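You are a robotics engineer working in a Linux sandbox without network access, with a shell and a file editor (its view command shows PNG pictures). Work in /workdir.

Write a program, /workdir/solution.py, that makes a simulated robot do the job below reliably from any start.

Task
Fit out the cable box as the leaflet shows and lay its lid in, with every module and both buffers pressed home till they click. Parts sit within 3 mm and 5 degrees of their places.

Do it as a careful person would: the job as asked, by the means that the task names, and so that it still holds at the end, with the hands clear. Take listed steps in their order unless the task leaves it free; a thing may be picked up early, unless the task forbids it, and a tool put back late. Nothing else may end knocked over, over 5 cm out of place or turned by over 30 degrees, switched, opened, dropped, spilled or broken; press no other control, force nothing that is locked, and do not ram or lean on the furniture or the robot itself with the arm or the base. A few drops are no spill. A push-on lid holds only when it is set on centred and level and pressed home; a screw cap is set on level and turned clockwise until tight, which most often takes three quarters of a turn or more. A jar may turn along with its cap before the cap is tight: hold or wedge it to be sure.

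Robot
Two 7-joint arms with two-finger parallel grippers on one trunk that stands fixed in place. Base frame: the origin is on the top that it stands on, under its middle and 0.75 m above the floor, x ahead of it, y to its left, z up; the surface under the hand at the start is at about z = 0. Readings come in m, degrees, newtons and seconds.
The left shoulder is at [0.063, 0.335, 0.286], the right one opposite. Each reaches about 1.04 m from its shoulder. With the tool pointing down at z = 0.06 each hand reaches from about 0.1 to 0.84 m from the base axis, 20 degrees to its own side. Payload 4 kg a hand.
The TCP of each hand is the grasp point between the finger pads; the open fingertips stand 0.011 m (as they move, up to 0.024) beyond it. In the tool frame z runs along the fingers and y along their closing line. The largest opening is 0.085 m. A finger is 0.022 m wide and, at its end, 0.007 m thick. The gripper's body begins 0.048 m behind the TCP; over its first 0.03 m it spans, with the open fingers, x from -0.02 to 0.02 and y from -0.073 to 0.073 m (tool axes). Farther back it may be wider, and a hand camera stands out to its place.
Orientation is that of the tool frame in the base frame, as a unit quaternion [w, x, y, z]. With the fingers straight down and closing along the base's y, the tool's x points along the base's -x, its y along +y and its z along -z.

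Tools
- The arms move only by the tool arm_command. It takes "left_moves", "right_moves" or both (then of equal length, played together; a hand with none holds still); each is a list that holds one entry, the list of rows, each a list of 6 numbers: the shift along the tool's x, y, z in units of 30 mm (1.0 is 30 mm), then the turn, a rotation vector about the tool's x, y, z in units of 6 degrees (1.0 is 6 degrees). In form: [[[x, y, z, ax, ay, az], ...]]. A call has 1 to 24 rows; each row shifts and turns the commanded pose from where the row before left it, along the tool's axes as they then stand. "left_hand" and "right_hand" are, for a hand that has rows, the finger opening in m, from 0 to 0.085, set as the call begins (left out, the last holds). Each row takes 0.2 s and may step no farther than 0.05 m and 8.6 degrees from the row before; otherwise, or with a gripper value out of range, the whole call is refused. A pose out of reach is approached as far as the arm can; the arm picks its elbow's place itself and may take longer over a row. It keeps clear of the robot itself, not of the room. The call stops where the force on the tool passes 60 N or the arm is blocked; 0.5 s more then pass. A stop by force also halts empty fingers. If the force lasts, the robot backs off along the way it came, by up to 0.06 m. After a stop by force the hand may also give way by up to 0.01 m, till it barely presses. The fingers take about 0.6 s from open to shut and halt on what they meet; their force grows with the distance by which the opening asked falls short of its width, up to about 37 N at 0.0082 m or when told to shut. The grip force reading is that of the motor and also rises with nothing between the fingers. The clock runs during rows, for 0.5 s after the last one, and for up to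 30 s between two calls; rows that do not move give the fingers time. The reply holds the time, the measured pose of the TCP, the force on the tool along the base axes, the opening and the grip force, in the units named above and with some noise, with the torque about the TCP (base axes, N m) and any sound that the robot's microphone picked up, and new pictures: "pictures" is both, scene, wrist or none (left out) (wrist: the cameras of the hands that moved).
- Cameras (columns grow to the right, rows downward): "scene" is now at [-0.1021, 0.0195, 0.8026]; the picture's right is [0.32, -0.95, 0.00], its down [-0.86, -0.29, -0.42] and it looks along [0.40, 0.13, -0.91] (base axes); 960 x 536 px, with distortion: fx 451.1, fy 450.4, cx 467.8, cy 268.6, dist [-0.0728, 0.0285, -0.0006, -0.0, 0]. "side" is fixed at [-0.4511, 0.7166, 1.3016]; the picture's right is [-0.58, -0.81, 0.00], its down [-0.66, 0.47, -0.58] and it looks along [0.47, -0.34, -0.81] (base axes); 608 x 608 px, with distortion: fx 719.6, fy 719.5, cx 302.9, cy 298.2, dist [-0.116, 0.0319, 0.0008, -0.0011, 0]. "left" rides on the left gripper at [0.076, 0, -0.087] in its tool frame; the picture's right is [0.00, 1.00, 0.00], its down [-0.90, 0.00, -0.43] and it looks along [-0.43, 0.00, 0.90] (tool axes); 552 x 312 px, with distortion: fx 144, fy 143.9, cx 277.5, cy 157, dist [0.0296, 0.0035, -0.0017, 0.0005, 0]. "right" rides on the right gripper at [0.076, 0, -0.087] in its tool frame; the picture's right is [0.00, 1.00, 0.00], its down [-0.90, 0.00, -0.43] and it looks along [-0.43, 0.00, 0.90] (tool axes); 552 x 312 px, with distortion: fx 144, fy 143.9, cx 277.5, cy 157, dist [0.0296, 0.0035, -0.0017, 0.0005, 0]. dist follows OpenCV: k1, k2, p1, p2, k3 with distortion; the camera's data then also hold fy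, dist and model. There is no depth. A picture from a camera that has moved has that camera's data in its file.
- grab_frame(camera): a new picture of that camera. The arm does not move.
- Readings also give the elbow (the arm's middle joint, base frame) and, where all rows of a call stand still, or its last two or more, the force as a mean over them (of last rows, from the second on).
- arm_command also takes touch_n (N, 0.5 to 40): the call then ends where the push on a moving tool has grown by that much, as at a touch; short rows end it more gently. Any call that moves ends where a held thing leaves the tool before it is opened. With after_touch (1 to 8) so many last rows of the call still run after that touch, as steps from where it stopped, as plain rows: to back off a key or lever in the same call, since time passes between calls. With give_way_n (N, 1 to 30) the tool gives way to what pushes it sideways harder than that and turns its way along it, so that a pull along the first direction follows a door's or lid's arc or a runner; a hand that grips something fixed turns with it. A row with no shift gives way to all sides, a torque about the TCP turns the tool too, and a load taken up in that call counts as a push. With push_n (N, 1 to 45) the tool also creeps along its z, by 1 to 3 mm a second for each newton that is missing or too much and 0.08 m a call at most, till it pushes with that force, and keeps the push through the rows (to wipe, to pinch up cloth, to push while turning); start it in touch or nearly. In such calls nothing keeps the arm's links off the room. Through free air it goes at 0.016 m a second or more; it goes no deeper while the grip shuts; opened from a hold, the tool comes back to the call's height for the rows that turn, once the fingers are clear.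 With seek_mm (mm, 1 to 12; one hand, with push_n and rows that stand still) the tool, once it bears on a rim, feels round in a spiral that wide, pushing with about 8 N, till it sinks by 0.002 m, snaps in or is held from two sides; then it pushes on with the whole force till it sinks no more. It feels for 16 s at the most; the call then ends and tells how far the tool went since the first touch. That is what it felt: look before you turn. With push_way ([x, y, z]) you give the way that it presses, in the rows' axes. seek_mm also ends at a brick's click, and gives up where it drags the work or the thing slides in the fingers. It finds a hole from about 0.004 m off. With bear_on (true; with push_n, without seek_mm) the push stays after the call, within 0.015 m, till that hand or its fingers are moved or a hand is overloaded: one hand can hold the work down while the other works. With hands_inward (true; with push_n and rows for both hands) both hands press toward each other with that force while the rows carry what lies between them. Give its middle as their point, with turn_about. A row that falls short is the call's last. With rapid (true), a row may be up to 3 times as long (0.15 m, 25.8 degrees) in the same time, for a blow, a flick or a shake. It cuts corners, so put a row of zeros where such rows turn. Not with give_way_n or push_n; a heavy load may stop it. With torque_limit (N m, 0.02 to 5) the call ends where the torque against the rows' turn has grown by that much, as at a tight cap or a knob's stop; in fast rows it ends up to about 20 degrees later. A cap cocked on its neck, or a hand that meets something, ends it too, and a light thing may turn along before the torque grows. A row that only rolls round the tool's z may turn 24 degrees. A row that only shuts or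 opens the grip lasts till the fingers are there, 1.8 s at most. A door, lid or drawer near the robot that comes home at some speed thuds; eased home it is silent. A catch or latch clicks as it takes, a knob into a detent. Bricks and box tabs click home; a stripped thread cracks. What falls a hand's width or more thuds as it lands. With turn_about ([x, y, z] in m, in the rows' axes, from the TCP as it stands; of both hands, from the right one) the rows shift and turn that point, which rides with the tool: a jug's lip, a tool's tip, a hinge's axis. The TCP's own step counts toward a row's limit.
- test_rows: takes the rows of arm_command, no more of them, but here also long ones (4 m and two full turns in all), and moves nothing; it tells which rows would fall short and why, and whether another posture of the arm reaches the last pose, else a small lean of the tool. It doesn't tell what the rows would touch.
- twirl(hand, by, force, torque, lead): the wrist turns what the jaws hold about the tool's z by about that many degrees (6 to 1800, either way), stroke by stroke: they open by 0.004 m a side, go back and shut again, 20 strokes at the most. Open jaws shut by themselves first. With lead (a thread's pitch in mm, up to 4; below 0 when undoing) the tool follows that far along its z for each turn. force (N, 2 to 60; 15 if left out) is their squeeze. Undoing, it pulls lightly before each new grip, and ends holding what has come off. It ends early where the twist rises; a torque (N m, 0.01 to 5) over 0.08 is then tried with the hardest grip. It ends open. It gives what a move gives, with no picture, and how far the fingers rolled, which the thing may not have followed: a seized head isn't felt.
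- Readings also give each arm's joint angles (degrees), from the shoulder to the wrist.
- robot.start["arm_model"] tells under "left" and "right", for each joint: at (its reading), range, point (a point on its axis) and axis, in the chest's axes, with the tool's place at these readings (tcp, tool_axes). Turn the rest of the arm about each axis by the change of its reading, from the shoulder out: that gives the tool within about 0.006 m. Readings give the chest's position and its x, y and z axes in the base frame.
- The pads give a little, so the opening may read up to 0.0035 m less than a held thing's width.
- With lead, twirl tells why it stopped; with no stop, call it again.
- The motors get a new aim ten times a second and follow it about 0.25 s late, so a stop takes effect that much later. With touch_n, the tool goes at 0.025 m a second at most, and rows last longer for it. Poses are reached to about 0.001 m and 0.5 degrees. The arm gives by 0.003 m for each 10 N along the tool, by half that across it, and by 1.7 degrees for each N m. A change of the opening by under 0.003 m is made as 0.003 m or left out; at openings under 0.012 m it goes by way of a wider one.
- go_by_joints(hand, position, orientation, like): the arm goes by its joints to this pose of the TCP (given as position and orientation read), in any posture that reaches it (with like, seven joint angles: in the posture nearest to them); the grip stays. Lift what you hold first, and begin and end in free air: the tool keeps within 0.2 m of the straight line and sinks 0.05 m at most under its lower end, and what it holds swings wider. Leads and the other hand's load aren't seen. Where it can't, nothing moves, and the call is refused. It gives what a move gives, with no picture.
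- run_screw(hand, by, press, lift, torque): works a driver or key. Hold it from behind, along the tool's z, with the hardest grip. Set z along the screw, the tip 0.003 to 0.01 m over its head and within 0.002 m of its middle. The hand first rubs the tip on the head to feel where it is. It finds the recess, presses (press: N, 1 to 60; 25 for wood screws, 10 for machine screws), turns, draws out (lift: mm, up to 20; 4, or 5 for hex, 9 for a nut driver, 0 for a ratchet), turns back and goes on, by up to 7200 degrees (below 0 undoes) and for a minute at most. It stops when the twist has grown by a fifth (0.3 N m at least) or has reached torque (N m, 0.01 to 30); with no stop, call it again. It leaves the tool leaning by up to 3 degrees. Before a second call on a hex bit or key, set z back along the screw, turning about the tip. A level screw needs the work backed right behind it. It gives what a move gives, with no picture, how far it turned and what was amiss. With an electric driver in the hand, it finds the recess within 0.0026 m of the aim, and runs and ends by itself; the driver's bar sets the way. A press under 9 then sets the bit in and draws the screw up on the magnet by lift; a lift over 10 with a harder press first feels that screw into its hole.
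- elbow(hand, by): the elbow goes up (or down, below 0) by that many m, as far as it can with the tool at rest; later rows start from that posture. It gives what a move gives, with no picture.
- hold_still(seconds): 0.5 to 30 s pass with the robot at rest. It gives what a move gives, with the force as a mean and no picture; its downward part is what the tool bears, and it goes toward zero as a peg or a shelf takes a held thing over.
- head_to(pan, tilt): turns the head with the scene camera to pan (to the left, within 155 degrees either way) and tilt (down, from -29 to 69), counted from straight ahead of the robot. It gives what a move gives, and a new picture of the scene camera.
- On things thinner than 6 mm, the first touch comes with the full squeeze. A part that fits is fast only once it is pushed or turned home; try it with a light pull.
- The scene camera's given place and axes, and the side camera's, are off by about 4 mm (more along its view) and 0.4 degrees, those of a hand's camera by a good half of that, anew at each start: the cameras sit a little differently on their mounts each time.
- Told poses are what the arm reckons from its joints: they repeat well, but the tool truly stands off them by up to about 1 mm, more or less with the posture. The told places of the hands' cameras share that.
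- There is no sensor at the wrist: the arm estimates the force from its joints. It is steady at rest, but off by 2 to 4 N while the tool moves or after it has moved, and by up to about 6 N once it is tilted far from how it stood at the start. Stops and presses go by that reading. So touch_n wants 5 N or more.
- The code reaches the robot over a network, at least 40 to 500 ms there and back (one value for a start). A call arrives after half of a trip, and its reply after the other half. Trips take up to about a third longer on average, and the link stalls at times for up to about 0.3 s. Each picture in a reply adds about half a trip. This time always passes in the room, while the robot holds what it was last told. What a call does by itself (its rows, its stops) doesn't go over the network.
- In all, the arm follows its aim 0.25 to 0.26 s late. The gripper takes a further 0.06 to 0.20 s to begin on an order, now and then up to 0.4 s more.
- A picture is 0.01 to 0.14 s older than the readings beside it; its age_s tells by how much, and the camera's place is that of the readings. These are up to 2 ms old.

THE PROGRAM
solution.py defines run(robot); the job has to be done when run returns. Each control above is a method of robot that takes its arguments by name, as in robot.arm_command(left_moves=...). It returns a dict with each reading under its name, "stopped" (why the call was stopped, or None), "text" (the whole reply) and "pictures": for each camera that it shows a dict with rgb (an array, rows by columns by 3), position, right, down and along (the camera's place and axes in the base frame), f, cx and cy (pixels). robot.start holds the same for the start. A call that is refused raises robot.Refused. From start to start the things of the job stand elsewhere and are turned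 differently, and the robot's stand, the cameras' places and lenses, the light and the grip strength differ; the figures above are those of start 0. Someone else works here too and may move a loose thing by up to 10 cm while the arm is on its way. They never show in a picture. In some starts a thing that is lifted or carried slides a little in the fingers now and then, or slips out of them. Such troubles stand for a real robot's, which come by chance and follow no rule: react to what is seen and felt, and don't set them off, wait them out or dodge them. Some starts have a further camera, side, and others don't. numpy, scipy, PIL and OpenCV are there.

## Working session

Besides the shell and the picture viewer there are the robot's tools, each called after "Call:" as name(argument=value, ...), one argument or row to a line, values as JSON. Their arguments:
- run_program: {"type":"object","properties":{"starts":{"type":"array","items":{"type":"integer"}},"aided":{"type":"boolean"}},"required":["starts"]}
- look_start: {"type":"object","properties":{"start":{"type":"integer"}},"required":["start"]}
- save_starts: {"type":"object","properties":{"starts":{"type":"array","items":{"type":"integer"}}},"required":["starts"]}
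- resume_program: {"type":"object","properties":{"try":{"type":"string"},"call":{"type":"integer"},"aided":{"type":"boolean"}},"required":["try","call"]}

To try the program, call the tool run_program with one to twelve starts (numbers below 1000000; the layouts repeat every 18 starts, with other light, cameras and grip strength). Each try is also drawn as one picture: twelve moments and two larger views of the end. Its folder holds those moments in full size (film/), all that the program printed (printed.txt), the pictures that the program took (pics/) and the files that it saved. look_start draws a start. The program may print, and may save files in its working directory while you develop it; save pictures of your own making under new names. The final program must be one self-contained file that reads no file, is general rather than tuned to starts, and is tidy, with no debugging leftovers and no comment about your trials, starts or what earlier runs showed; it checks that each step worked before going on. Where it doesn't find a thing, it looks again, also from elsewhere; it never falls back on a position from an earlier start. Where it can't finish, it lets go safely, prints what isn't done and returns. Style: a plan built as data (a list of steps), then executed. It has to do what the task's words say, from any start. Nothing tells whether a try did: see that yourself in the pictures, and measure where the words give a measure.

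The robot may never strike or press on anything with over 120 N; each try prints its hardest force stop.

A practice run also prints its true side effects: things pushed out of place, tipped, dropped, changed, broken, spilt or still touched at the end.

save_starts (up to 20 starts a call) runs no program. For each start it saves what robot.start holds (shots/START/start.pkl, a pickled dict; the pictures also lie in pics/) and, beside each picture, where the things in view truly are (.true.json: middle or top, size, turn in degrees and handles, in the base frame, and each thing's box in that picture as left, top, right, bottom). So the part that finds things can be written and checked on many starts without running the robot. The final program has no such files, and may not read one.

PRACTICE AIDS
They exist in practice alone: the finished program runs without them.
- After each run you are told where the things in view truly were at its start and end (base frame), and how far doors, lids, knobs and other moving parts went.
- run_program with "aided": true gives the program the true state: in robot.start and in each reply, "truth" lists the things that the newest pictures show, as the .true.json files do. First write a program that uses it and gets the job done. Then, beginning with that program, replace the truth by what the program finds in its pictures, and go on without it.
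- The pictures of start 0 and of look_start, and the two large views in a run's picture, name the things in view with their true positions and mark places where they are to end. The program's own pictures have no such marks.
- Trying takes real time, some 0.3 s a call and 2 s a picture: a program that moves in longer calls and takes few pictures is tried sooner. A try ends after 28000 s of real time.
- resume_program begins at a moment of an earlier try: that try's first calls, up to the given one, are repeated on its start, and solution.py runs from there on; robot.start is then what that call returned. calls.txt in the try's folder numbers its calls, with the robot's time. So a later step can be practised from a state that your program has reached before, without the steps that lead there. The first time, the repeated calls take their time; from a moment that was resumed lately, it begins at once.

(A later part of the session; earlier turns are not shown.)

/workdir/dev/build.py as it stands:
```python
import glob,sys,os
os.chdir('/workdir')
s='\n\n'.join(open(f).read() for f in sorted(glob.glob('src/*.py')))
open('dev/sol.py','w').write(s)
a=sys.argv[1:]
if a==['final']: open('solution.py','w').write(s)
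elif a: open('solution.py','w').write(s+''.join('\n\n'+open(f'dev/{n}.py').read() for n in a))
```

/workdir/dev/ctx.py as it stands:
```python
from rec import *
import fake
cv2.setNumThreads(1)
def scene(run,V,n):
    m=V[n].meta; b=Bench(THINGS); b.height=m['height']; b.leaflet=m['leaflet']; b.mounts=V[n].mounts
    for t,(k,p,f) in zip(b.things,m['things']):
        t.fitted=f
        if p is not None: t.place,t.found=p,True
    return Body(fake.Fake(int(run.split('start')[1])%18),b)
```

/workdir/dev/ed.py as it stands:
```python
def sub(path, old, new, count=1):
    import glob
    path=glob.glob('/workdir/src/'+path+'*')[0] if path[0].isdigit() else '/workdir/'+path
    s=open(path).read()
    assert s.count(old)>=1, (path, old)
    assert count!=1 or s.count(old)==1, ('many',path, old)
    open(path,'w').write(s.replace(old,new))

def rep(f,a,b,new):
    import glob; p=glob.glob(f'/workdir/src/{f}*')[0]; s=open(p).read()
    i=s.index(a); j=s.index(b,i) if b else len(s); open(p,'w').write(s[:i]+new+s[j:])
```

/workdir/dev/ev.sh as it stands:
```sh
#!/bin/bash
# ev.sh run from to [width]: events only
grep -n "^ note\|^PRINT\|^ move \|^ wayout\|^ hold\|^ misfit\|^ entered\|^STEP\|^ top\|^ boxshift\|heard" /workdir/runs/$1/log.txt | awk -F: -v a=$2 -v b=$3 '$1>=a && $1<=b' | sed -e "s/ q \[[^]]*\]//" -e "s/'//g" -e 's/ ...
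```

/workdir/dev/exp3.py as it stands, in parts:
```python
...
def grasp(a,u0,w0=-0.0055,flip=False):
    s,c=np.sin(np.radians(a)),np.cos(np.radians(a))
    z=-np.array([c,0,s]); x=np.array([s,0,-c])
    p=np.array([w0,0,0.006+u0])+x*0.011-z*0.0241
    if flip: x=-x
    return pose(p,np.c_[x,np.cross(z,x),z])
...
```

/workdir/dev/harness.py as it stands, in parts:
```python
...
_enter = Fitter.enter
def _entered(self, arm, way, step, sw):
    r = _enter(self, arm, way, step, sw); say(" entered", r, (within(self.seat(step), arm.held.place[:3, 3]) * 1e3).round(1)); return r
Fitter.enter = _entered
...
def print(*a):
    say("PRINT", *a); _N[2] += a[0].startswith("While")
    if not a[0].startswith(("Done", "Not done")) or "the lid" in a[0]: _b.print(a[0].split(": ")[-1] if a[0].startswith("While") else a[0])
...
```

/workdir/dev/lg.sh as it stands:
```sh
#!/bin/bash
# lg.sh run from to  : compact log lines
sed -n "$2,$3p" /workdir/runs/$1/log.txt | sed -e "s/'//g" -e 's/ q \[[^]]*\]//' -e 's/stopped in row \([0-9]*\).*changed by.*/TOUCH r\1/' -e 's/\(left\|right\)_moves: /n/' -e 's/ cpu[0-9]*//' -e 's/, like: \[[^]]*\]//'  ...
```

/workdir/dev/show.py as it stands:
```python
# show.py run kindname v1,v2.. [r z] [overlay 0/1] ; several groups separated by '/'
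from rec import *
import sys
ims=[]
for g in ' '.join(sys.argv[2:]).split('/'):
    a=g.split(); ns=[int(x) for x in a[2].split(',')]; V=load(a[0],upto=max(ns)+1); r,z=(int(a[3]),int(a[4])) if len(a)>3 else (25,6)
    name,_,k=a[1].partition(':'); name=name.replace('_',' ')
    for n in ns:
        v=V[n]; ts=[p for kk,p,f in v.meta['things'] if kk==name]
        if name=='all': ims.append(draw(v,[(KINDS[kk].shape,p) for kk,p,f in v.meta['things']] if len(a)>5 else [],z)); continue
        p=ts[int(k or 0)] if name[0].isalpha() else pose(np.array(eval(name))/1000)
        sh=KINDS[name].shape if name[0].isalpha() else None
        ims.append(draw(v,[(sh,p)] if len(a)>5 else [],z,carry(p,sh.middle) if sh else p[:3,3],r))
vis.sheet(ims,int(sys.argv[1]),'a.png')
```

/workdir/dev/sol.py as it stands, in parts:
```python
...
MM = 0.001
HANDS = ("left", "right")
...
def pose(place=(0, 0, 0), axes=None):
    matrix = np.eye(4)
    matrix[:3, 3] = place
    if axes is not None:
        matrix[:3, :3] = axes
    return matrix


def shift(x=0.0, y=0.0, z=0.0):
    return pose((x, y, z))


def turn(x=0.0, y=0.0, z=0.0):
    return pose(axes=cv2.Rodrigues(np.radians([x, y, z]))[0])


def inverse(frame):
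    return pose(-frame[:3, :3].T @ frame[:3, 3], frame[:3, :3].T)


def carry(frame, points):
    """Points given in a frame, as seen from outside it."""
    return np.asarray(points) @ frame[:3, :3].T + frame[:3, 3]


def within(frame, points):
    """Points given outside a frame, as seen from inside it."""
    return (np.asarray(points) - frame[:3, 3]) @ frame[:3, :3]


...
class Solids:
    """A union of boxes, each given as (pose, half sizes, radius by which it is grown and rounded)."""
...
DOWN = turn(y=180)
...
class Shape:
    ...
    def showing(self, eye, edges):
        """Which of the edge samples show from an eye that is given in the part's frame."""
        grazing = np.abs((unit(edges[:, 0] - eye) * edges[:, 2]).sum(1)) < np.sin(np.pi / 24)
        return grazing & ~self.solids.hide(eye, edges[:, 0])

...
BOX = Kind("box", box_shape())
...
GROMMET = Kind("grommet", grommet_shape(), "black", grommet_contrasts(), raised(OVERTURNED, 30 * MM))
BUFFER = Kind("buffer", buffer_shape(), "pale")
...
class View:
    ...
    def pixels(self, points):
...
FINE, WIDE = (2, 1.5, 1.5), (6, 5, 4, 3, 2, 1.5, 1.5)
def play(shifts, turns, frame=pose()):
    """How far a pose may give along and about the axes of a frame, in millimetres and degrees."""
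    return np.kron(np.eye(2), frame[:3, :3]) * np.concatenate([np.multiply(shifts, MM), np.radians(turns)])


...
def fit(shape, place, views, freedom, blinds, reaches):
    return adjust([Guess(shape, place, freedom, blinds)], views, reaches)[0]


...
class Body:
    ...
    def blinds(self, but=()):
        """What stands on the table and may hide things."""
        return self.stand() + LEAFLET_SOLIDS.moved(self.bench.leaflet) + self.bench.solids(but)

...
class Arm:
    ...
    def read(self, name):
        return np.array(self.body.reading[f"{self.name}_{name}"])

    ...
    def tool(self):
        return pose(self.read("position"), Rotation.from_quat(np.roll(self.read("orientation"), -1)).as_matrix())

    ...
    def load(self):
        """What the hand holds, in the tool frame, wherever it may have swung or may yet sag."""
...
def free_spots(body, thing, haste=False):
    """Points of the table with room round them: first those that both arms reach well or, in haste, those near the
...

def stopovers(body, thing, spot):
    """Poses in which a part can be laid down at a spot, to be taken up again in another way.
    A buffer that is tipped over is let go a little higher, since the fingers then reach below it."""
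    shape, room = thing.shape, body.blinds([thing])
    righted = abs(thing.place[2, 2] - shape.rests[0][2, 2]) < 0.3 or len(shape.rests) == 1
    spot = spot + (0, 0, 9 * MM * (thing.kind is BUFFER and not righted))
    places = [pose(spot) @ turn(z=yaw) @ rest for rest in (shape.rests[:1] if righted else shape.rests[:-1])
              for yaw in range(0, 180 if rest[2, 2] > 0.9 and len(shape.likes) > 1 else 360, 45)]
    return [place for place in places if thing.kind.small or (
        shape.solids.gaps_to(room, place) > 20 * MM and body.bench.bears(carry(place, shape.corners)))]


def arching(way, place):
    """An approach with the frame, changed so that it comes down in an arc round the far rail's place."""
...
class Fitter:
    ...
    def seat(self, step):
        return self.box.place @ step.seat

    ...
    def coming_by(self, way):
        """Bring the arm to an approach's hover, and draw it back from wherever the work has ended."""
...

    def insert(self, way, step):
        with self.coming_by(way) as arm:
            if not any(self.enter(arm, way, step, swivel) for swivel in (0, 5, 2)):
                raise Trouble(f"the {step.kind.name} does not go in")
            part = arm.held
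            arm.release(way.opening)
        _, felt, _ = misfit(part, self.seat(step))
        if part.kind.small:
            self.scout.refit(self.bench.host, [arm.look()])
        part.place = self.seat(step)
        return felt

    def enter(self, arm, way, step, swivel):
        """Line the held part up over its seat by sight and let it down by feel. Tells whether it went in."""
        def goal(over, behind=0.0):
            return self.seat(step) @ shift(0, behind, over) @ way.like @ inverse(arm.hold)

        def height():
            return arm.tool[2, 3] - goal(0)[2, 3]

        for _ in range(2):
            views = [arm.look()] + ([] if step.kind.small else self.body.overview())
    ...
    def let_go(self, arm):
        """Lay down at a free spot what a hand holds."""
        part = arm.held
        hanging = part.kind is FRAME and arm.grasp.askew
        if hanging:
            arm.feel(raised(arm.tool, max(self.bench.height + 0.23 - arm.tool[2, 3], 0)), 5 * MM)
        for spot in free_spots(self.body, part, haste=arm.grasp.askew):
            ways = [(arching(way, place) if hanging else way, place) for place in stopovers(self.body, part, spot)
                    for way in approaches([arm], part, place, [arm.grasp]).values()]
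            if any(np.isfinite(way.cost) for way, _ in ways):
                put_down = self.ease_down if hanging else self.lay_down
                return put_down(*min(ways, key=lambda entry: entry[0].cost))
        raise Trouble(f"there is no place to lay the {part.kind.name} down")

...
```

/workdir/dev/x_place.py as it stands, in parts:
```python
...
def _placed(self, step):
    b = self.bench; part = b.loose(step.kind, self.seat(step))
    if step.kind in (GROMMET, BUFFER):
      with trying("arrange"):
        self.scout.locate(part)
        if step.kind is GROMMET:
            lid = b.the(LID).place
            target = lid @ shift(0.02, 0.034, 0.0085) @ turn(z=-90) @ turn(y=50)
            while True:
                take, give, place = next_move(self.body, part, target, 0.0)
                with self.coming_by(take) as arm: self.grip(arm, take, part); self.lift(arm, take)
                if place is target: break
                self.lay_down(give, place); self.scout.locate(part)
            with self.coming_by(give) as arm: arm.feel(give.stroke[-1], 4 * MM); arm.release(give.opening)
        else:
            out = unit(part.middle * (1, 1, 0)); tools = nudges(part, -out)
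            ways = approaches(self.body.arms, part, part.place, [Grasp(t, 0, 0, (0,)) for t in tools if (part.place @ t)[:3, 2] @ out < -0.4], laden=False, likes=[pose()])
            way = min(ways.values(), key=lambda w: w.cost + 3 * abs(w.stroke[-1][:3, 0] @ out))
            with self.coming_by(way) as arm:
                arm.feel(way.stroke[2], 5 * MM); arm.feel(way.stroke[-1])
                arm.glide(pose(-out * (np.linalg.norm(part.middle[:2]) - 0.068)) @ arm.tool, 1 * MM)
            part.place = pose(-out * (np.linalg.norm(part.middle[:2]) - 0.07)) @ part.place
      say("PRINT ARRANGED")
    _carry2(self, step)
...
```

```bash
cd /workdir/dev && ./ev.sh 053_start158 1 900 150 | grep -v "note box\|no place"
```

```text
8: note grommet (222.5 397.5 -1.2 -83.1 0.0) sup 0.72 n140 score 0.56 ok
9: move grommet right SEAT take 3.0 (223.6 388.6 29.4 -83.1 30.0) op47 give 2.9 (431.1 -111.1 33.9 2.5 20.0) op47 2.1s
20: note grommet (222.6 397.5 -1.2 -83.1 0.0) sup 0.83 n26 ok
36:PRINT ARRANGED
37:STEP slide a grommet into the left notch call 327
44: note grommet (446.7 -110.6 7.1 -177.5 60.9) sup 0.74 n111 score 0.63 ok
45: move grommet left via (259.0 -123.7 -1.2 45.0 0.0) take 2.9 (428.7 -111.1 31.8 -177.5 15.9) op47 give 3.6 (268.0 -114.7 26.5 -135.0 45.0) op47 17.
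55: note grommet (446.7 -110.5 7.1 -177.5 60.9) sup 0.88 n31 ok
79: note grommet (259.1 -123.8 -1.2 44.0 0.0) sup 0.82 n118 score 0.66 ok
80: move grommet left SEAT take 0.1 (259.1 -123.8 37.9 -226.0 0.0) op32 give 0.5 (161.7 -22.0 65.9 -185.9 0.0) op24 0.5s
86: note grommet (258.8 -123.4 -1.2 44.0 0.0) sup 0.93 n33 ok
98: note grommet (161.2 -22.7 121.4 83.9 0.1) sup 0.56 n42 ok
99: hold [-0.1  0.7 -0. ] [ 0.  -0.   0.1]
104: note grommet (160.9 -22.4 62.7 84.1 0.1) sup 0.57 n42 ok
105: hold [-0.1  0.6 -0. ] [-0. -0. -0.]
111: entered True [-0.5 -0.1 -0.3]
115: misfit grommet aside 0.4 high -0.3 askew 0.5
119: misfit grommet aside 0.0 high 0.0 askew 0.0
129: top grommet 0.4
130: misfit grommet aside 0.0 high 0.4 askew 0.0
131:PRINT Done: slide a grommet into the left notch.
138: note grommet (286.3 418.5 -1.2 -29.2 0.0) sup 0.69 n136 score 0.56 ok
139: move grommet left SEAT take 3.0 (294.1 414.1 29.4 -209.2 30.0) op47 give 2.8 (431.1 -111.1 33.9 -177.5 20.0) op47 2.0s
145: note grommet (285.2 418.8 -1.2 -28.4 0.0) sup 0.89 n43 ok
154:PRINT  the grommet slipped out of the fingers.
155:PRINT ARRANGED
156:STEP slide a grommet into the right notch call 409
186: note grommet (288.0 410.9 4.6 -14.7 90.0) sup 0.91 n153 score 0.66 ok
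193: note grommet (287.5 411.1 4.6 -14.6 90.0) sup 0.64 n105 score 0.56 ok
194: move grommet left via (-6.3 -167.5 4.6 90.0 90.0) take 5.6 (302.1 407.3 22.6 -14.6 0.0) op47 give 2.3 (-6.3 -152.5 22.6 90.0 0.0) op47 55.5s
203: note grommet (287.4 411.2 4.6 -14.6 90.0) sup 0.82 n36 ok
227: note grommet (-7.1 -167.9 4.6 -269.8 90.0) sup 0.80 n87 score 0.67 ok
228: move grommet left via (416.1 137.7 17.7 90.0 90.0) take 2.0 (5.0 -152.9 25.7 -179.8 30.0) op39 give 3.5 (431.1 158.9 29.9 90.0 60.0) op39 25.6s
234: note grommet (-7.5 -168.0 4.6 -269.8 90.0) sup 0.82 n30 ok
262: note grommet (415.4 136.3 17.7 -270.0 90.0) sup 0.66 n156 score 0.54 ok
263: move grommet left SEAT take 1.4 (446.0 136.3 32.5 0.0 30.0) op32 give 2.3 (209.4 290.3 57.4 -185.9 60.0) op24 4.3s
269: note grommet (415.5 136.4 17.7 -270.0 90.0) sup 0.96 n36 ok
281: note grommet (194.9 291.3 122.4 -96.1 0.2) sup 0.54 n40 ok
282: hold [0.1 0.5 0. ] [ 0.  -0.   0.1]
287: note grommet (193.4 291.2 63.4 -95.5 0.2) sup 0.52 n40 ok
288: hold [0.1 0.7 0. ] [ 0.  -0.   0.1]
301: entered False [-1.4  0.7 41.6]
304: note grommet (194.1 291.0 68.2 -96.1 0.0) sup 0.43 n40 ok
305: hold [0.1 0.4 0. ] [ 0.  -0.   0.1]
310: note grommet (198.5 289.8 63.7 -97.4 0.1) sup 0.47 n40 ok
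311: hold [0.  0.8 0. ] [ 0.  -0.   0.1]
324: entered False [-0.1  0.  41.6]
327: note grommet (199.6 290.6 68.1 -97.2 0.4) sup 0.41 n40 ok
328: hold [0.1 0.5 0. ] [ 0.  -0.   0.1]
333: note grommet (203.4 289.4 63.4 -97.9 0.3) sup 0.48 n40 ok
334: hold [0.1 0.6 0. ] [ 0.  -0.   0.1]
347: entered False [-0.4 -2.6 42.4]
349:PRINT  the grommet does not go in.
371:PRINT Stopped: the grommet is not in its seat.
372:PRINT Not done: slide a grommet into the right notch.
```

```bash
cd /workdir/dev && ./lg.sh 053_start158 279 302 150; grep -n "   view" ../runs/053_start158/log.txt | awk -F: '$1>278 && $1<312' | tr '\n' ' '; echo; grep -h "^ move grommet.*SEAT" ../runs/0[345]*/log.txt | sed 's/.*give//' | awk '{print $9}' | sort -n | uniq -c | tr '\n' ' '; ./ev.sh 052_start158 79 150 | grep -v "note box"
```

```text
c503 t1124 arm {n1, pictures: wrist} (209.6 290.2 153.1 -186.0 60.2) F [-0.1, -1.5, 0.6] w11.5 v33
note grommet (194.9 291.3 122.4 -96.1 0.2) sup 0.54 shown 40 score 0.00 ok
hold [0.1 0.5 0. ] [ 0.  -0.   0.1]
note box (177.3 133.6 -1.2 84.2 0.0) sup 0.91 shown 233 score 0.00 ok
c504 t1127 arm {n12, touch_n: 6} (207.4 290.7 94.2 -185.4 59.8) F [-0.1, -0.3, 0.0] w11.5
c505 t1128 arm {n1, pictures: wrist} (207.9 290.5 94.2 -185.4 59.8) F [0.0, -0.3, 0.1] w11.5 v34
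note grommet (193.4 291.2 63.4 -95.5 0.2) sup 0.52 shown 40 score 0.00 ok
hold [0.1 0.7 0. ] [ 0.  -0.   0.1]
note box (177.2 134.5 -1.2 83.6 0.0) sup 0.62 shown 252 score 0.00 ok
c506 t1128 arm {n1, touch_n: 6} (209.1 291.1 92.8 -186.3 59.8) F [0.3, -0.9, -0.3] w11.5
c507 t1130 arm {n3, touch_n: 6} (209.7 290.7 90.3 -186.8 60.2) F [0.2, -1.0, -0.1] w11.5
c508 t1132 arm {n24, touch_n: 6} (210.0 290.4 83.1 -186.8 60.2) F [1.3, -0.8, 1.4] w11.5  TOUCH r8
c509 t1133 arm {n22, touch_n: 6} (210.2 290.4 83.0 -186.8 60.2) F [1.4, -0.5, 1.6] w11.5  TOUCH r3
c510 t1150 arm {n2, push_n: 10, seek_mm: 4, push_way: [0.868, 0.002, 0.497]} (216.8 291.0 81.9 -182.6 60.7) F [3.1, 0.4, 9.6] w11.5   []
c511 t1152 arm {n21, touch_n: 6} (216.9 291.1 82.2 -182.6 60.4) F [-0.3, -0.5, 1.4] w11.5  TOUCH r4
c512 t1153 arm {n21, touch_n: 6} (216.9 291.2 82.3 -182.6 60.4) F [-0.6, -0.4, 0.6] w11.5  TOUCH r3
c513 t1170 arm {n2, push_n: 10, seek_mm: 4, push_way: [0.87, 0.003, 0.494]} (221.2 288.5 79.7 -183.6 61.2) F [1.9, 3.0, 9.3] w11.5   []
c514 t1172 arm {n19, touch_n: 6} (221.3 288.2 79.9 -183.7 61.1) F [0.7, 1.3, 2.1] w11.5  TOUCH r3
c515 t1173 arm {n19, touch_n: 6} (221.1 288.4 80.0 -183.3 60.8) F [0.4, 0.9, 0.7] w11.5  TOUCH r3
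c516 t1174 arm {n2} (208.6 289.8 99.2 -186.2 59.8) F [1.1, -0.3, -0.4] w11.5
entered False [-1.4  0.7 41.6]
c517 t1174 arm {n1, pictures: wrist} (208.6 289.8 99.0 -186.1 60.0) F [1.0, -0.3, -0.5] w11.5

280:   view 33 left 286:   view 34 left 303:   view 35 left 309:   view 36 left 
     36 0.0)      38 15.0)       2 20.0)      51 30.0)      20 45.0)       4 60.0) 79: move grommet left SEAT take 0.9 (247.2 -111.7 32.5 -225.9 30.0) op32 give 2.3 (209.1 290.9 57.4 -185.8 60.0) op24 0.5s
88: note grommet (268.4 -133.8 17.7 -135.8 90.0) sup 0.92 n27 ok
105: note grommet (193.4 291.6 123.3 -96.1 0.3) sup 0.61 n38 ok
106: hold [0.  0.4 0. ] [ 0. -0.  0.]
111: note grommet (194.2 291.6 63.1 -95.5 0.2) sup 0.53 n38 ok
112: hold [0.1 0.6 0. ] [ 0.  -0.   0.1]
121: entered True [ 3.8 -0.8  2.3]
125: misfit grommet aside 4.0 high 2.3 askew 2.3
129: misfit grommet aside 0.0 high 0.0 askew 0.0
144: top grommet -0.2
145: misfit grommet aside 0.0 high 0.0 askew 0.0
146:PRINT Done: slide a grommet into the right notch.
```

```bash
cd /workdir/dev && cat > t_seek.py <<'EOF'
import glob,re,sys,collections
S=collections.defaultdict(list)
for f in sorted(glob.glob('/workdir/runs/0[345]*/log.txt')):
    if int(f.split('/')[3][:3])<int(sys.argv[1]): continue
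    kind=None;n=0;out=''
    for l in open(f):
        if l.startswith(' move ') and 'give' in l:
            kind=l.split()[1]; tilt=float(l.split('give')[1].split('tilt')[1].split(')')[0]); n=0; out=''
        if 'seek_mm' in l: n+=1
        if l.startswith(' entered'):
            out+=str(n)+('' if 'True' in l else 'F'); n=0
            if 'True' in l or out.count('F')==3: S[kind if kind in('grommet','buffer','lid','frame') else 'module',int(round(tilt/15)*15)].append((out,f.split('/')[3]))
for k,v in sorted(S.items()): print(k,dict(collections.Counter(x for x,_ in v)),[r[:3]+r[9:] for x,r in v if 'F' in x][:6])
EOF
python t_seek.py 34; python show.py 4 053_start158 all 33,34,35,36 25 3
```

```text
('buffer', 30) {'1': 36, '0': 74} []
('frame', 0) {'0': 39, '1': 3} []
('frame', 15) {'0': 17} []
('frame', 30) {'0': 1} []
('grommet', 0) {'0': 23, '1': 5, '2F2F2F': 1} ['03790']
('grommet', 15) {'0': 27, '1': 3} []
('grommet', 30) {'0': 36, '1': 6, '2F2F2F': 2, '2F1': 1} ['03790', '03790', '049119']
('grommet', 45) {'0': 11, '1': 5, '2F2F2F': 2, '2F1': 1} ['03787', '03790', '044131']
('grommet', 60) {'0': 2, '1': 1, '2F2F2F': 1} ['053158']
('lid', 0) {'0': 43, '1': 9, '2F0': 2, '2F2F2': 1} ['049124', '049138', '051158']
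('lid', 15) {'0': 6} []
('lid', 30) {'1': 1} []
('module', 0) {'1': 36, '0': 145} []
('module', 15) {'0': 99, '1': 15} []
('module', 30) {'0': 27, '1': 4} []
```

View /workdir/dev/a.png

```text
read_image /workdir/dev/a.png failed: ret.returncode=1, ret.stderr=b'convert: the picture is 6624x936 pixels; each side may be at most 4096\n'
```

```bash
cd /workdir/dev && cat show.py | head -30; python - <<'EOF'
from ctx import *
V=load('053_start158'); ims=[]
for n in (33,34,35,36):
    v=V[n]; m=v.meta; T=m['tools']['left']; G=T@m['holds']['left'][1]
    u=v.pixels(carry(G,GROMMET.shape.middle)[None])[0]; Z=5
    im=cv2.getRectSubPix(v.rgb,(80,100),tuple(map(float,u))); im=cv2.resize((255*(im[...,::-1]/255)**.5).astype('u1'),None,fx=Z,fy=Z,interpolation=2)
    for shape,pl,col in ((GROMMET.shape,G,(0,0,255)),(BOX.shape,m['things'][0][1],(0,255,0))):
        e=shape.edges[shape.showing(within(pl,v.eye),shape.edges)]
        for p in (v.pixels(carry(pl,e[:,0]))-u+(39.5,49.5)+.5)*Z-.5: cv2.circle(im,tuple(p.round().astype(int).tolist()),1,col,-1)
    ims.append(im)
cv2.imwrite('a.png',np.hstack(ims))
EOF
```

```text
# show.py run kindname v1,v2.. [r z] [overlay 0/1] ; several groups separated by '/'
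from rec import *
import sys
ims=[]
for g in ' '.join(sys.argv[2:]).split('/'):
    a=g.split(); ns=[int(x) for x in a[2].split(',')]; V=load(a[0],upto=max(ns)+1); r,z=(int(a[3]),int(a[4])) if len(a)>3 else (25,6)
    name,_,k=a[1].partition(':'); name=name.replace('_',' ')
    for n in ns:
        v=V[n]; ts=[p for kk,p,f in v.meta['things'] if kk==name]
        if name=='all': ims.append(draw(v,[(KINDS[kk].shape,p) for kk,p,f in v.meta['things']] if len(a)>5 else [],z)); continue
        p=ts[int(k or 0)] if name[0].isalpha() else pose(np.array(eval(name))/1000)
        sh=KINDS[name].shape if name[0].isalpha() else None
        ims.append(draw(v,[(sh,p)] if len(a)>5 else [],z,carry(p,sh.middle) if sh else p[:3,3],r))
vis.sheet(ims,int(sys.argv[1]),'a.png')
```

View /workdir/dev/a.png

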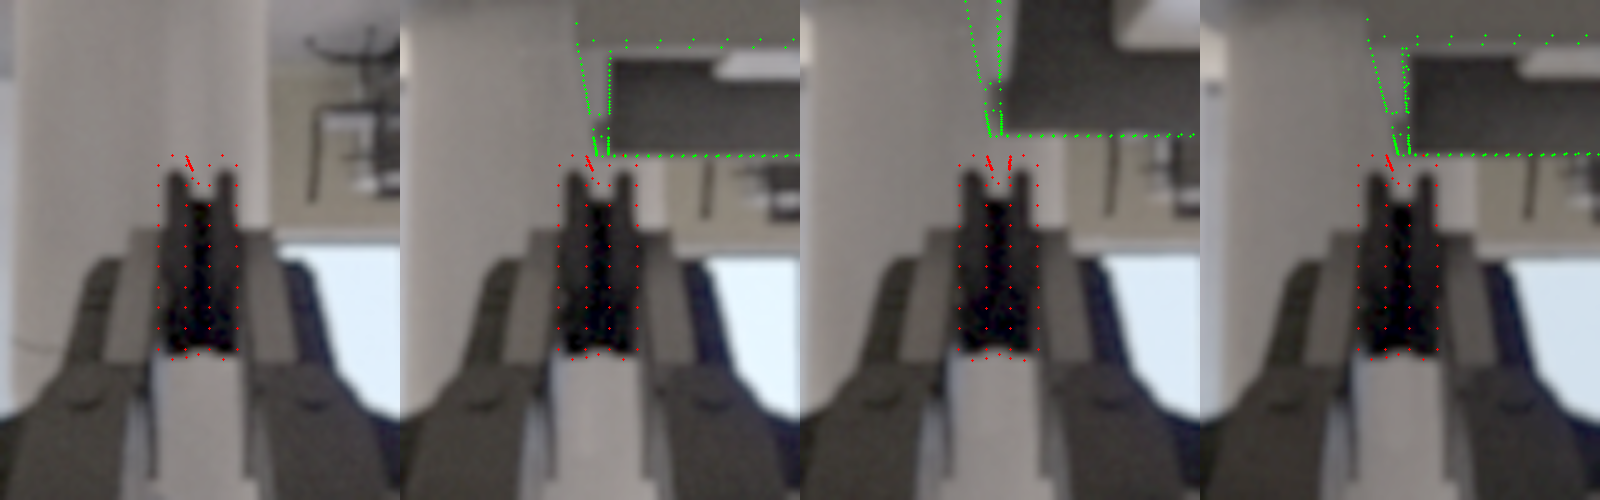

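```bash
cd /workdir/dev; cat > t_slide.py <<'EOF'
import sys,glob
from ctx import *
for run in sys.argv[1:]:
    L=open('/workdir/runs/%s/log.txt'%run).read().split('\n'); todo=[]; T0=None
    for i,l in enumerate(L):
        if l.startswith(' note grommet') and 'ok' in l: last=l
        if l.startswith(' move'): on=l.startswith(' move grommet') and 'SEAT' in l and 'tilt 90' in last; k=0; gt=l.split('give')[-1].split('tilt')[-1].split(')')[0]
        if l.startswith('   view'): n=int(l.split()[1])
        if l.startswith(' hold') and on and k<2: todo.append([n,gt,None]); k+=1
        if l.startswith(' entered'):
            for t in todo: t[2]=t[2] or l.split()[1]
    if not todo: continue
    V=load(run)
    for n,gt,ok in todo:
        v=V[n]; m=v.meta; a=v.camera; G=m['tools'][a]@m['holds'][a][1]; T=m['tools'][a]
        way=G[:3,1]*np.sign(G[:3,1]@T[:3,2]); o=[]
        for d in range(-6,16,3):
            g=fit(GROMMET.shape,pose(way*d*MM)@G,[v],play((.7,1.5,.5),(.15,.15,.5),G),Solids(),WIDE[3:])
            o.append('%.0f:%.2f'%((g.place-G)[:3,3]@way*1e3,g.support))
        print(run,n,gt,ok,*o)
EOF
OMP_NUM_THREADS=1 python t_slide.py 053_start158 052_start158 $(cd ../runs; ls -d 049* 044* 040* 037_start87)
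```

```text
053_start158 33  60.0 False -5:0.45 -2:0.55 0:0.56 3:0.54 6:0.58 9:0.51 12:0.50 15:0.47
053_start158 34  60.0 False -5:0.42 -2:0.54 0:0.54 3:0.54 6:0.55 9:0.46 12:0.48 15:0.48
052_start158 17  60.0 True -6:0.55 -3:0.57 1:0.63 3:0.68 6:0.71 8:0.68 11:0.55 15:0.53
052_start158 18  60.0 True -6:0.48 -3:0.52 0:0.55 3:0.61 6:0.63 8:0.58 11:0.52 15:0.35
044_start121 122  45.0 True -6:0.67 -3:0.68 0:0.81 3:0.85 5:0.88 8:0.80 11:0.75 15:0.67
044_start121 123  45.0 True -6:0.72 -3:0.76 0:0.77 2:0.79 5:0.79 8:0.72 12:0.65 15:0.61
044_start121 152  60.0 True -6:0.62 -2:0.72 0:0.77 3:0.82 5:0.81 8:0.74 12:0.77 15:0.73
044_start121 153  60.0 True -6:0.61 -2:0.65 1:0.72 3:0.75 5:0.75 8:0.68 12:0.67 15:0.64
044_start131 91  45.0 False -5:0.74 -2:0.79 -0:0.80 3:0.73 6:0.79 9:0.82 12:0.75 14:0.77
044_start131 92  45.0 False -5:0.71 -3:0.74 -0:0.70 3:0.68 6:0.72 8:0.67 12:0.64 15:0.61
044_start145 95  45.0 True -6:0.58 -3:0.63 0:0.66 3:0.68 6:0.69 8:0.68 12:0.56 15:0.39
044_start145 96  45.0 True -6:0.38 -3:0.38 0:0.39 3:0.42 5:0.43 8:0.40 12:0.34 15:0.22
044_start146 64  45.0 True -6:0.39 -1:0.92 -0:0.85 3:0.41 6:0.27 10:0.27 12:0.31 15:0.31
044_start146 65  45.0 True -5:0.34 -1:0.89 -0:0.90 3:0.58 6:0.47 9:0.38 12:0.32 15:0.33
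049_start125 58  45.0 True -6:0.76 -3:0.78 0:0.80 3:0.85 5:0.88 8:0.82 12:0.73 15:0.78
049_start125 59  45.0 True -6:0.75 -3:0.76 0:0.79 3:0.84 5:0.85 8:0.76 12:0.68 15:0.64
```

```bash
cd /workdir/dev && python - <<'EOF'
from ctx import *
ims=[]
for run,n in (('053_start158',33),('052_start158',17),('044_start121',152),('049_start125',58),('044_start131',91)):
    v=load(run,upto=n+1)[n]; m=v.meta; T=m['tools'][v.camera]; G=T@m['holds'][v.camera][1]
    u=v.pixels(carry(G,GROMMET.shape.middle)[None])[0]; Z=6
    im=cv2.getRectSubPix(v.rgb,(50,70),tuple(map(float,u))); im=cv2.resize((255*(im[...,::-1]/255)**.8).astype('u1'),None,fx=Z,fy=Z,interpolation=2)
    for shape,pl,col in ((GROMMET.shape,G,(0,0,255)),):
        e=shape.edges[shape.showing(within(pl,v.eye),shape.edges)]
        for p in (v.pixels(carry(pl,e[:,0]))-u+(24.5,34.5)+.5)*Z-.5: cv2.circle(im,tuple(p.round().astype(int).tolist()),1,col,-1)
    ims.append(im); print(run,(within(G,v.eye)*1e3).round(),(within(G,T[:3,3])*1e3).round(1))
cv2.imwrite('a.png',np.hstack(ims))
EOF
./lg.sh 053_start158 268 278 150
```

```text
053_start158 [  2. 126.   9.] [ 0.  14.6 30.7]
052_start158 [  2. 127.   9.] [-0.  15.1 30.5]
044_start121 [  1. 129.   9.] [-0.  15.4 31.6]
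049_start125 [ -1. 130.  41.] [ 0.  12.6 34.3]
044_start131 [  0. 124.  45.] [ 0.  13.5 33.4]
 v32
note grommet (415.5 136.4 17.7 -270.0 90.0) sup 0.96 shown 36 score 0.00 ok
c494 t1103 arm {n1} (476.3 136.1 90.5 0.1 30.0) F [0.2, 0.9, -0.6] w32.6
c495 t1107 arm {n13, touch_n: 6} (446.5 137.2 38.5 0.2 29.9) F [1.3, -1.1, 1.7] w32.6
c496 t1108 arm {n3, touch_n: 6} (446.2 136.1 32.4 -0.3 30.0) F [0.3, -0.8, 1.4] w32.6
c497 t1109 arm {n1, left_hand: 0.0} (446.2 135.8 32.3 -0.2 30.0) F [0.4, -1.0, 1.4] w11.5
c498 t1110 arm {n2, touch_n: 12} (445.2 136.9 38.6 0.2 30.0) F [0.2, -1.3, 1.0] w11.5
c499 t1111 arm {n3, touch_n: 12} (453.1 135.6 49.6 -0.3 29.9) F [0.1, -0.2, -0.1] w11.5
c500 t1113 arm {n4} (475.3 136.7 89.5 0.2 29.9) F [-0.9, -1.7, -1.0] w11.5
c501 t1123 go_ {hand: left} (209.5 290.2 153.2 -185.9 60.2) F [-0.1, -1.5, 0.6] w11.5
```

View /workdir/dev/a.png

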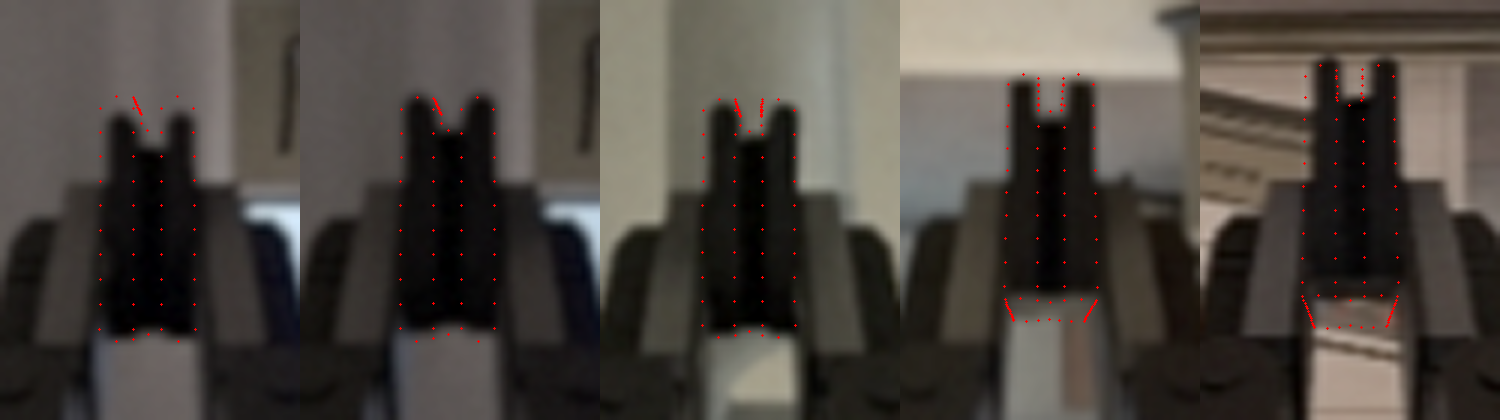

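```bash
cd /workdir/dev && python - <<'EOF'
from ed import sub, rep
sub('75','''    def insert(self, way, step):
        with self.coming_by(way) as arm:
            if not any(self.enter(arm, way, step, swivel) for swivel in (0, 5, 2)):
''','''    def insert(self, way, step):
        """Put the held part into its seat. Later tries allow for its having swivelled or slid unseen along the pads."""
        with self.coming_by(way) as arm:
            if not any(self.enter(arm, way, step, *slip) for slip in ((0, 0), (5, 0), (2, 6 * MM), (2, -6 * MM))):
''')
sub('75','''    def enter(self, arm, way, step, swivel):''','''    def enter(self, arm, way, step, swivel, slide):''')
sub('75','''            return self.seat(step) @ shift(0, behind, over) @ way.like @ inverse(arm.hold)

        def height():
            return arm.tool[2, 3] - goal(0)[2, 3]

''','''            return allowance @ self.seat(step) @ shift(0, behind, over) @ way.like @ inverse(arm.hold)

        def height():
            return arm.tool[2, 3] - goal(0)[2, 3]

        allowance = pose(np.cross(arm.tool[:3, 1], (0, 0, slide if arm.tool[2, 0] > 0 else -slide)))
''')
rep('70','def stopovers(body, thing, spot):','    return [place for place in places if thing.kind.small','''def stopovers(body, thing, spot, anyhow=False):
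    """Poses in which a part can be laid down at a spot, to be taken up again in another way; unless it may lie anyhow,
    one that is the right way up stays so. A buffer that is tipped over is let go a little higher, for the fingers' sake."""
    shape, room = thing.shape, body.blinds([thing])
    righted = abs(thing.place[2, 2] - shape.rests[0][2, 2]) < 0.3 or len(shape.rests) == 1
    spot = spot + (0, 0, 9 * MM * (thing.kind is BUFFER and not righted))
    places = [pose(spot) @ turn(z=yaw) @ rest for rest in shape.rests[:None if anyhow else 1 if righted else -1]
              for yaw in range(0, 180 if rest[2, 2] > 0.9 and len(shape.likes) > 1 else 360, 45)]
''')
sub('70','''A buffer that is tipped over is let go a little higher, for the fingers' sake."""''','''A buffer that is tipped over is let go higher, as the fingers reach lower."""''')
sub('75','''        for spot in free_spots(self.body, part, haste=arm.grasp.askew):
            ways = [(arching(way, place) if hanging else way, place) for place in stopovers(self.body, part, spot)
''','''        for spot, anyhow in itertools.product(free_spots(self.body, part, haste=arm.grasp.askew), (False, True)):
            ways = [(arching(way, place) if hanging else way, place)
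                    for place in stopovers(self.body, part, spot, anyhow)
''')
EOF
cd ..; awk 'length>120{print FILENAME": "FNR}' src/*.py; cd dev; python build.py; python - <<'EOF'
from sol import *
for flip in (0,180):
  for lean in (40,-40):
    T=turn(z=20)@turn(y=lean)@DOWN@turn(z=flip); a=np.cross(T[:3,1],(0,0,1 if T[2,0]>0 else -1)); print(round(a@T[:3,2],2),end=' ')
EOF
```

```text
-0.64 -0.64 -0.64 -0.64 
```

```bash
cd /workdir/dev && sed -i 's/shift(0.02, 0.034, 0.0085) @ turn(z=-90) @ turn(y=50)/shift(0.02, 0.018, 0.0095) @ turn(z=-90) @ turn(y=-65)/' x_place.py && python build.py harness resume x_two x_place
```

```text
(no output)
```

Call:
resume_program(
  try="051_start158",
  call=298,
)

```text
start 158: the program ran to its end; ended at 1797 s after 432 calls; force stops 0; side effects: none; picture: runs/054_start158/film.png
truly, at the start (base frame, m): cable box middle [0.179, 0.135, 0.028], turned 84.0 degrees; cord grommet middle [0.286, 0.419, 0.014], turned -28.0 degrees; cord grommet middle [0.223, 0.398, 0.014], turned -83.0 degrees; flap frame middle [0.465, 0.356, 0.01], turned -96.0 degrees; flap lid middle [0.414, -0.092, 0.008], turned 92.0 degrees; switch module middle [0.255, -0.16, 0.015], turned 126.0 degrees; socket module middle [0.177, -0.103, 0.015], turned -112.0 degrees; socket module middle [0.206, -0.263, 0.015], turned 175.0 degrees; charger module middle [0.209, -0.355, 0.015], turned 155.0 degrees; data module middle [0.056, -0.146, 0.015], turned 20.0 degrees; lid buffer middle [0.302, 0.502, 0.005], turned -149.0 degrees; lid buffer middle [0.153, 0.366, 0.005], turned 85.0 degrees; buffer holder middle [0.338, 0.37, 0.005], turned -97.0 degrees; cable box leaflet middle [0.624, 0.074, 0.131], turned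 -97.0 degrees
truly, at the end (base frame, m): cable box middle [0.179, 0.135, 0.028], turned 84.0 degrees; cord grommet middle [0.286, 0.419, 0.014], turned -28.0 degrees; cord grommet middle [0.26, -0.122, 0.014], turned -45.0 degrees; flap frame middle [0.454, 0.359, 0.01], turned -99.0 degrees; flap lid middle [0.386, -0.113, 0.008], turned 89.0 degrees; switch module middle [0.156, 0.026, 0.024], turned 84.0 degrees; socket module middle [0.161, 0.081, 0.024], turned -96.0 degrees; socket module middle [0.167, 0.136, 0.024], turned 84.0 degrees; charger module middle [0.172, 0.191, 0.023], turned -96.0 degrees; data module middle [0.178, 0.245, 0.024], turned -96.0 degrees; lid buffer middle [0.302, 0.502, 0.005], turned -149.0 degrees; lid buffer middle [0.153, 0.366, 0.005], turned 85.0 degrees
the grommet slipped out of the fingers.
the grommet slipped out of the fingers.
the fingers met something on their way round the grommet.
the fingers met something on their way round the grommet.
the fingers met something on their way round the grommet.
Stopped: _entered() takes 5 positional arguments but 6 were given.
```

```bash
cd /workdir/dev && sed -i 's/def _entered(self, arm, way, step, sw):/def _entered(self, arm, way, step, *sw):/; s/r = _enter(self, arm, way, step, sw);/r = _enter(self, arm, way, step, *sw);/' harness.py; ./ev.sh 054_start158 1 900 135 | grep -v "note box\|Not done"
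```

```text
8: note grommet (222.4 397.4 -1.2 -263.0 0.0) sup 0.67 n140 score 0.54 ok
9: move grommet left SEAT take 3.7 (220.9 410.1 26.5 -83.0 45.0) op47 give 3.0 (452.5 -110.2 31.6 2.5 20.0) op47 3.0s
15: note grommet (223.0 396.0 -1.2 -262.8 0.0) sup 0.86 n32 ok
31:PRINT ARRANGED
32:STEP slide a grommet into the left notch call 322
40: note grommet (434.1 -110.2 2.6 2.0 79.4) sup 0.82 n147 score 0.71 ok
41: move grommet NONE 0.3s
42: wayout (434.1 -110.2 2.6 2.0 79.4) (395.1 -132.7 2.6 2.0 79.4) 1.7s
65: note grommet (401.0 -128.9 9.1 1.0 86.0) sup 0.89 n115 score 0.69 ok
66: move grommet right via (306.4 231.4 17.7 90.0 90.0) take 2.6 (417.4 -114.8 32.3 -89.0 29.8) op39 give 4.0 (321.4 207.2 31.6 -90.0 6
72: note grommet (400.9 -128.9 9.1 0.8 86.0) sup 0.84 n34 ok
82:PRINT  the grommet slipped out of the fingers.
112: note grommet (-133.4 -277.9 17.7 3.1 90.0) sup 0.62 n48 score 0.50 ok
126: note grommet (-123.9 -280.2 -5.9 -186.6 71.3) sup 0.44 n122 score 0.26 REJECTED
161:   c414 t968 (609.3 -37.9 789.0 -153.1 75.9) F [3.7, -0.2, 2.8] w25.9 [heard: thud, thud]  
194: note grommet (506.2 164.9 4.6 -6.2 90.0) sup 0.76 n64 score 0.57 ok
202: note grommet (505.6 165.1 4.6 -6.1 90.0) sup 0.76 n92 score 0.60 ok
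203: move grommet NONE 0.4s
204: wayout (505.6 165.1 4.6 -6.1 90.0) (461.3 172.9 4.6 -6.1 90.0) 0.6s
223: note grommet (472.1 192.7 -8.9 81.0 9.8) sup 0.49 n72 score 0.24 REJECTED
253: note grommet (498.4 166.5 4.6 -7.2 90.0) sup 0.82 n103 score 0.62 ok
260: note grommet (498.2 166.8 4.6 -7.3 90.0) sup 0.79 n92 score 0.66 ok
261: move grommet NONE 0.4s
262: wayout (498.2 166.8 4.6 -7.3 90.0) (453.2 166.8 4.6 -7.3 90.0) 0.8s
285: note grommet (494.3 166.8 5.3 10.7 23.1) sup 0.32 n131 score 0.22 REJECTED
316: note grommet (494.4 167.0 4.6 -7.5 90.0) sup 0.87 n96 score 0.63 ok
323: note grommet (494.1 167.5 4.6 -7.6 90.0) sup 0.78 n90 score 0.64 ok
324: move grommet right via (294.6 132.1 4.6 0.0 90.0) take 2.5 (508.9 165.5 29.0 -97.6 0.0) op39 give 1.4 (309.6 132.1 29.0 -90.0 0.0)
334: note grommet (494.2 167.2 4.6 -7.6 90.0) sup 0.93 n27 ok
356: note grommet (294.4 133.4 4.6 0.1 90.0) sup 0.89 n107 score 0.72 ok
357: move grommet right via (423.9 120.3 17.7 -90.0 90.0) take 2.1 (309.4 121.2 25.7 -269.9 30.0) op39 give 3.5 (408.9 99.1 29.9 -90.0 
364: note grommet (294.6 133.7 4.6 0.1 90.0) sup 0.85 n30 ok
375:PRINT  the grommet slipped out of the fingers.
405: note grommet (348.0 4.3 4.6 -69.9 90.0) sup 0.74 n149 score 0.60 ok
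412: note grommet (357.7 -22.8 4.6 -249.4 90.0) sup 0.68 n127 score 0.60 ok
413: move grommet left via (319.7 -220.9 17.7 -135.0 90.0) take 2.1 (341.0 -13.0 25.7 20.6 30.0) op39 give 3.8 (324.0 -195.3 29.9 45.0 
420: note grommet (362.7 -20.5 4.6 -249.1 90.0) sup 0.80 n29 ok
427:PRINT  the fingers met something on their way round the grommet.
434: note grommet (357.1 -22.6 4.6 -250.1 90.0) sup 0.59 n86 score 0.55 ok
435: move grommet left via (319.7 -220.9 17.7 -135.0 90.0) take 3.6 (333.5 -15.2 24.3 -160.1 45.0) op39 give 3.2 (323.0 -196.3 37.4 -13
441: note grommet (358.4 -22.5 4.6 -249.9 90.0) sup 0.88 n34 ok
448:PRINT  the fingers met something on their way round the grommet.
510: note grommet (357.8 -22.9 4.6 -249.3 90.0) sup 0.74 n110 score 0.64 ok
518: note grommet (347.4 5.4 4.6 -69.3 90.0) sup 0.60 n88 score 0.55 ok
519: move grommet left via (284.3 -340.0 17.7 -225.0 90.0) take 3.6 (341.3 -12.9 25.7 20.7 30.0) op39 give 3.4 (279.9 -314.5 29.9 -225.
528: note grommet (352.5 7.4 4.6 -69.1 90.0) sup 0.81 n29 ok
535:PRINT  the fingers met something on their way round the grommet.
542: note grommet (357.1 -22.8 4.6 -70.2 90.0) sup 0.61 n87 score 0.56 ok
543: move grommet left via (284.3 -340.0 17.7 -225.0 90.0) take 3.3 (365.2 -3.9 28.7 -160.2 30.0) op39 give 3.9 (277.8 -312.3 31.6 -225
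549: note grommet (355.3 -24.0 4.6 -69.9 90.0) sup 0.84 n34 ok
576: note grommet (280.2 -337.7 17.7 -229.9 90.0) sup 0.77 n172 score 0.64 ok
577: move grommet left SEAT take 1.5 (306.3 -315.7 29.8 40.1 45.0) op32 give 1.5 (174.4 -24.3 60.9 -185.8 45.0) op24 0.5s
584: note grommet (280.3 -337.8 17.7 -229.8 90.0) sup 0.93 n26 ok
595:PRINT Stopped: _entered() takes 5 positional arguments but 6 were given.
```

```bash
cd /workdir/dev; ./lg.sh 054_start158 75 86 170;  ./lg.sh 054_start158 368 375 170; cat > t_light.py <<'EOF'
import glob,re
for f in sorted(glob.glob('/workdir/runs/0[345]*/log.txt')):
    if int(f.split('/')[3][:3])<33: continue
    L=open(f).read().split('\n'); out=[]
    for i,l in enumerate(L):
        if l.startswith(' move'): mv=l
        if re.search(r"_hand': 0.02[67]}",l) and 'grommet' in mv and 'op39' in mv and re.search(r' w(3[89]|40)',L[i-1]):
            t=float(l.split('tilt')[1].split(')')[0]); w=float(re.search(r' w([\d.]+)',l)[1]); r='?'
            for k,m in enumerate(L[i+1:i+40]):
                if m.startswith('PRINT'): r=('SLIP' if 'slipped' in m else 'NOCLOSE' if 'close' in m else 'other')+str(k)+('g' if any('left the tool' in x for x in L[i:i+k+1]) else ''); break
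                if "_hand': 0.039" in m and k>1: r='ok'; break
            out.append('%d%s:%.1f:%s'%(round(t),'T' if 'stopped' in L[i-1] else '',w,r))
    if out: print(f.split('/')[3][:3]+f.split('/')[3][9:],*out)
EOF
python t_light.py
```

```text
c352 t807 arm {n3, touch_n: 6} (417.1 -114.6 32.7 -89.5 29.7) F [-0.4, -0.3, 3.9] w38.9
c353 t808 arm {n3, touch_n: 6} (417.3 -114.5 32.7 -89.5 29.8) F [0.2, -0.2, 3.0] w38.9  TOUCH r3
c354 t809 arm {n3, touch_n: 6} (417.5 -114.3 32.8 -89.0 29.9) F [0.0, 0.3, 8.0] w39.2
c355 t810 arm {n1, right_hand: 0.026} (416.2 -114.2 33.1 -89.0 29.9) F [-2.6, 0.4, 9.2] w30.0
c356 t811 arm {n2, touch_n: 12} (418.5 -114.1 37.3 -89.1 29.7) F [-1.2, 1.1, 7.6] w27.8
c357 t812 arm {n3, touch_n: 12} (417.7 -116.7 43.3 -88.9 29.7) F [-0.4, -1.1, 1.5] w26.6  stopped in row 3 (right hand): the held thing left the tool; the commanded pose 
c358 t814 arm {n5} (417.6 -114.9 98.9 -89.1 29.5) F [0.6, -0.4, 1.9] w26.6
PRINT While trying to slide a grommet into the left notch: the grommet slipped out of the fingers.
c359 t816 go_ {hand: right} (392.8 -145.0 122.1 -150.2 0.2) F [0.9, 0.5, 0.3] w26.6
c360 t817 arm {n1, pictures: wrist} (392.9 -144.8 122.1 -150.0 0.3) F [1.1, 0.5, 0.3] w26.6 v8
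c361 t822 go_ {hand: right} (416.5 -131.0 127.0 -29.9 19.8) F [1.7, -0.1, 1.7] w26.6


c559 t1335 arm {n9, touch_n: 6} (309.5 121.3 23.8 -269.7 29.8) F [0.4, 0.4, -0.8] w39.6  TOUCH r4
c560 t1336 arm {n9, touch_n: 6} (309.2 121.1 23.9 -269.7 29.8) F [0.1, -0.3, 0.0] w39.6  TOUCH r4
c561 t1338 arm {n1, right_hand: 0.026} (309.9 121.2 24.7 -269.9 29.9) F [1.9, -0.1, 2.3] w29.6
c562 t1339 arm {n2, touch_n: 12} (309.1 122.0 31.1 -269.7 29.7) F [0.4, 0.8, -1.5] w29.6
c563 t1340 arm {n3, touch_n: 12} (309.2 115.9 42.6 -269.7 29.7) F [0.5, 0.7, -1.0] w29.6
c564 t1342 arm {n4} (309.3 90.2 83.7 -270.0 30.3) F [0.3, 0.1, -0.7] w29.6
c565 t1346 go_ {hand: right} (292.7 4.9 95.3 -222.8 22.4) F [2.1, -0.3, -0.3] w25.5  stopped (right hand): the held thing left the tool; the commanded pose is now the mea
PRINT While trying to slide a grommet into the left notch: the grommet slipped out of the fingers.
Traceback (most recent call last):
  File "/workdir/dev/t_light.py", line 7, in <module>
    if re.search(r"_hand': 0.02[67]}",l) and 'grommet' in mv and 'op39' in mv and re.search(r' w(3[89]|40)',L[i-1]):
                                                          ^^
NameError: name 'mv' is not defined
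```

```bash
cd /workdir/dev && sed -i "s/; out=\[\]/; out=[]; mv=''/" t_light.py && python t_light.py; python - <<'EOF'
from ctx import *
V=load('054_start158',upto=24); ims=[]
for n in (7,8,9,13,17,18):
    v=V[n]; ims.append(cv2.resize(v.rgb[90:312,130:426,::-1],None,fx=1.5,fy=1.5) if v.camera in HANDS else ims[-1]*0); print(n,v.camera,end=' ')
cv2.imwrite('a.png',np.vstack([np.hstack(ims[:3]),np.hstack(ims[3:])]))
EOF
```

```text
03473 30T:29.5:SLIP5g 30T:29.5:ok
03478 30T:29.7:ok
03685 30T:29.5:ok
03795 45T:29.6:SLIP4g 0:28.8:ok 45T:29.6:SLIP4g 45T:29.6:ok
043102 30T:29.6:ok
044116 7:29.6:SLIP5g 38:27.3:NOCLOSE3 38:27.3:NOCLOSE3 38:26.4:NOCLOSE3
044121 30T:29.6:ok 30T:29.6:ok
044131 0T:29.5:ok 45T:30.1:ok
044145 30T:29.7:ok
053158 30T:29.6:ok
054158 30:30.0:SLIP3g 0:29.6:ok 30T:29.6:SLIP4g 30T:29.6:ok
7 right 8 right 9 right 13 left 17 left 18 left 
```

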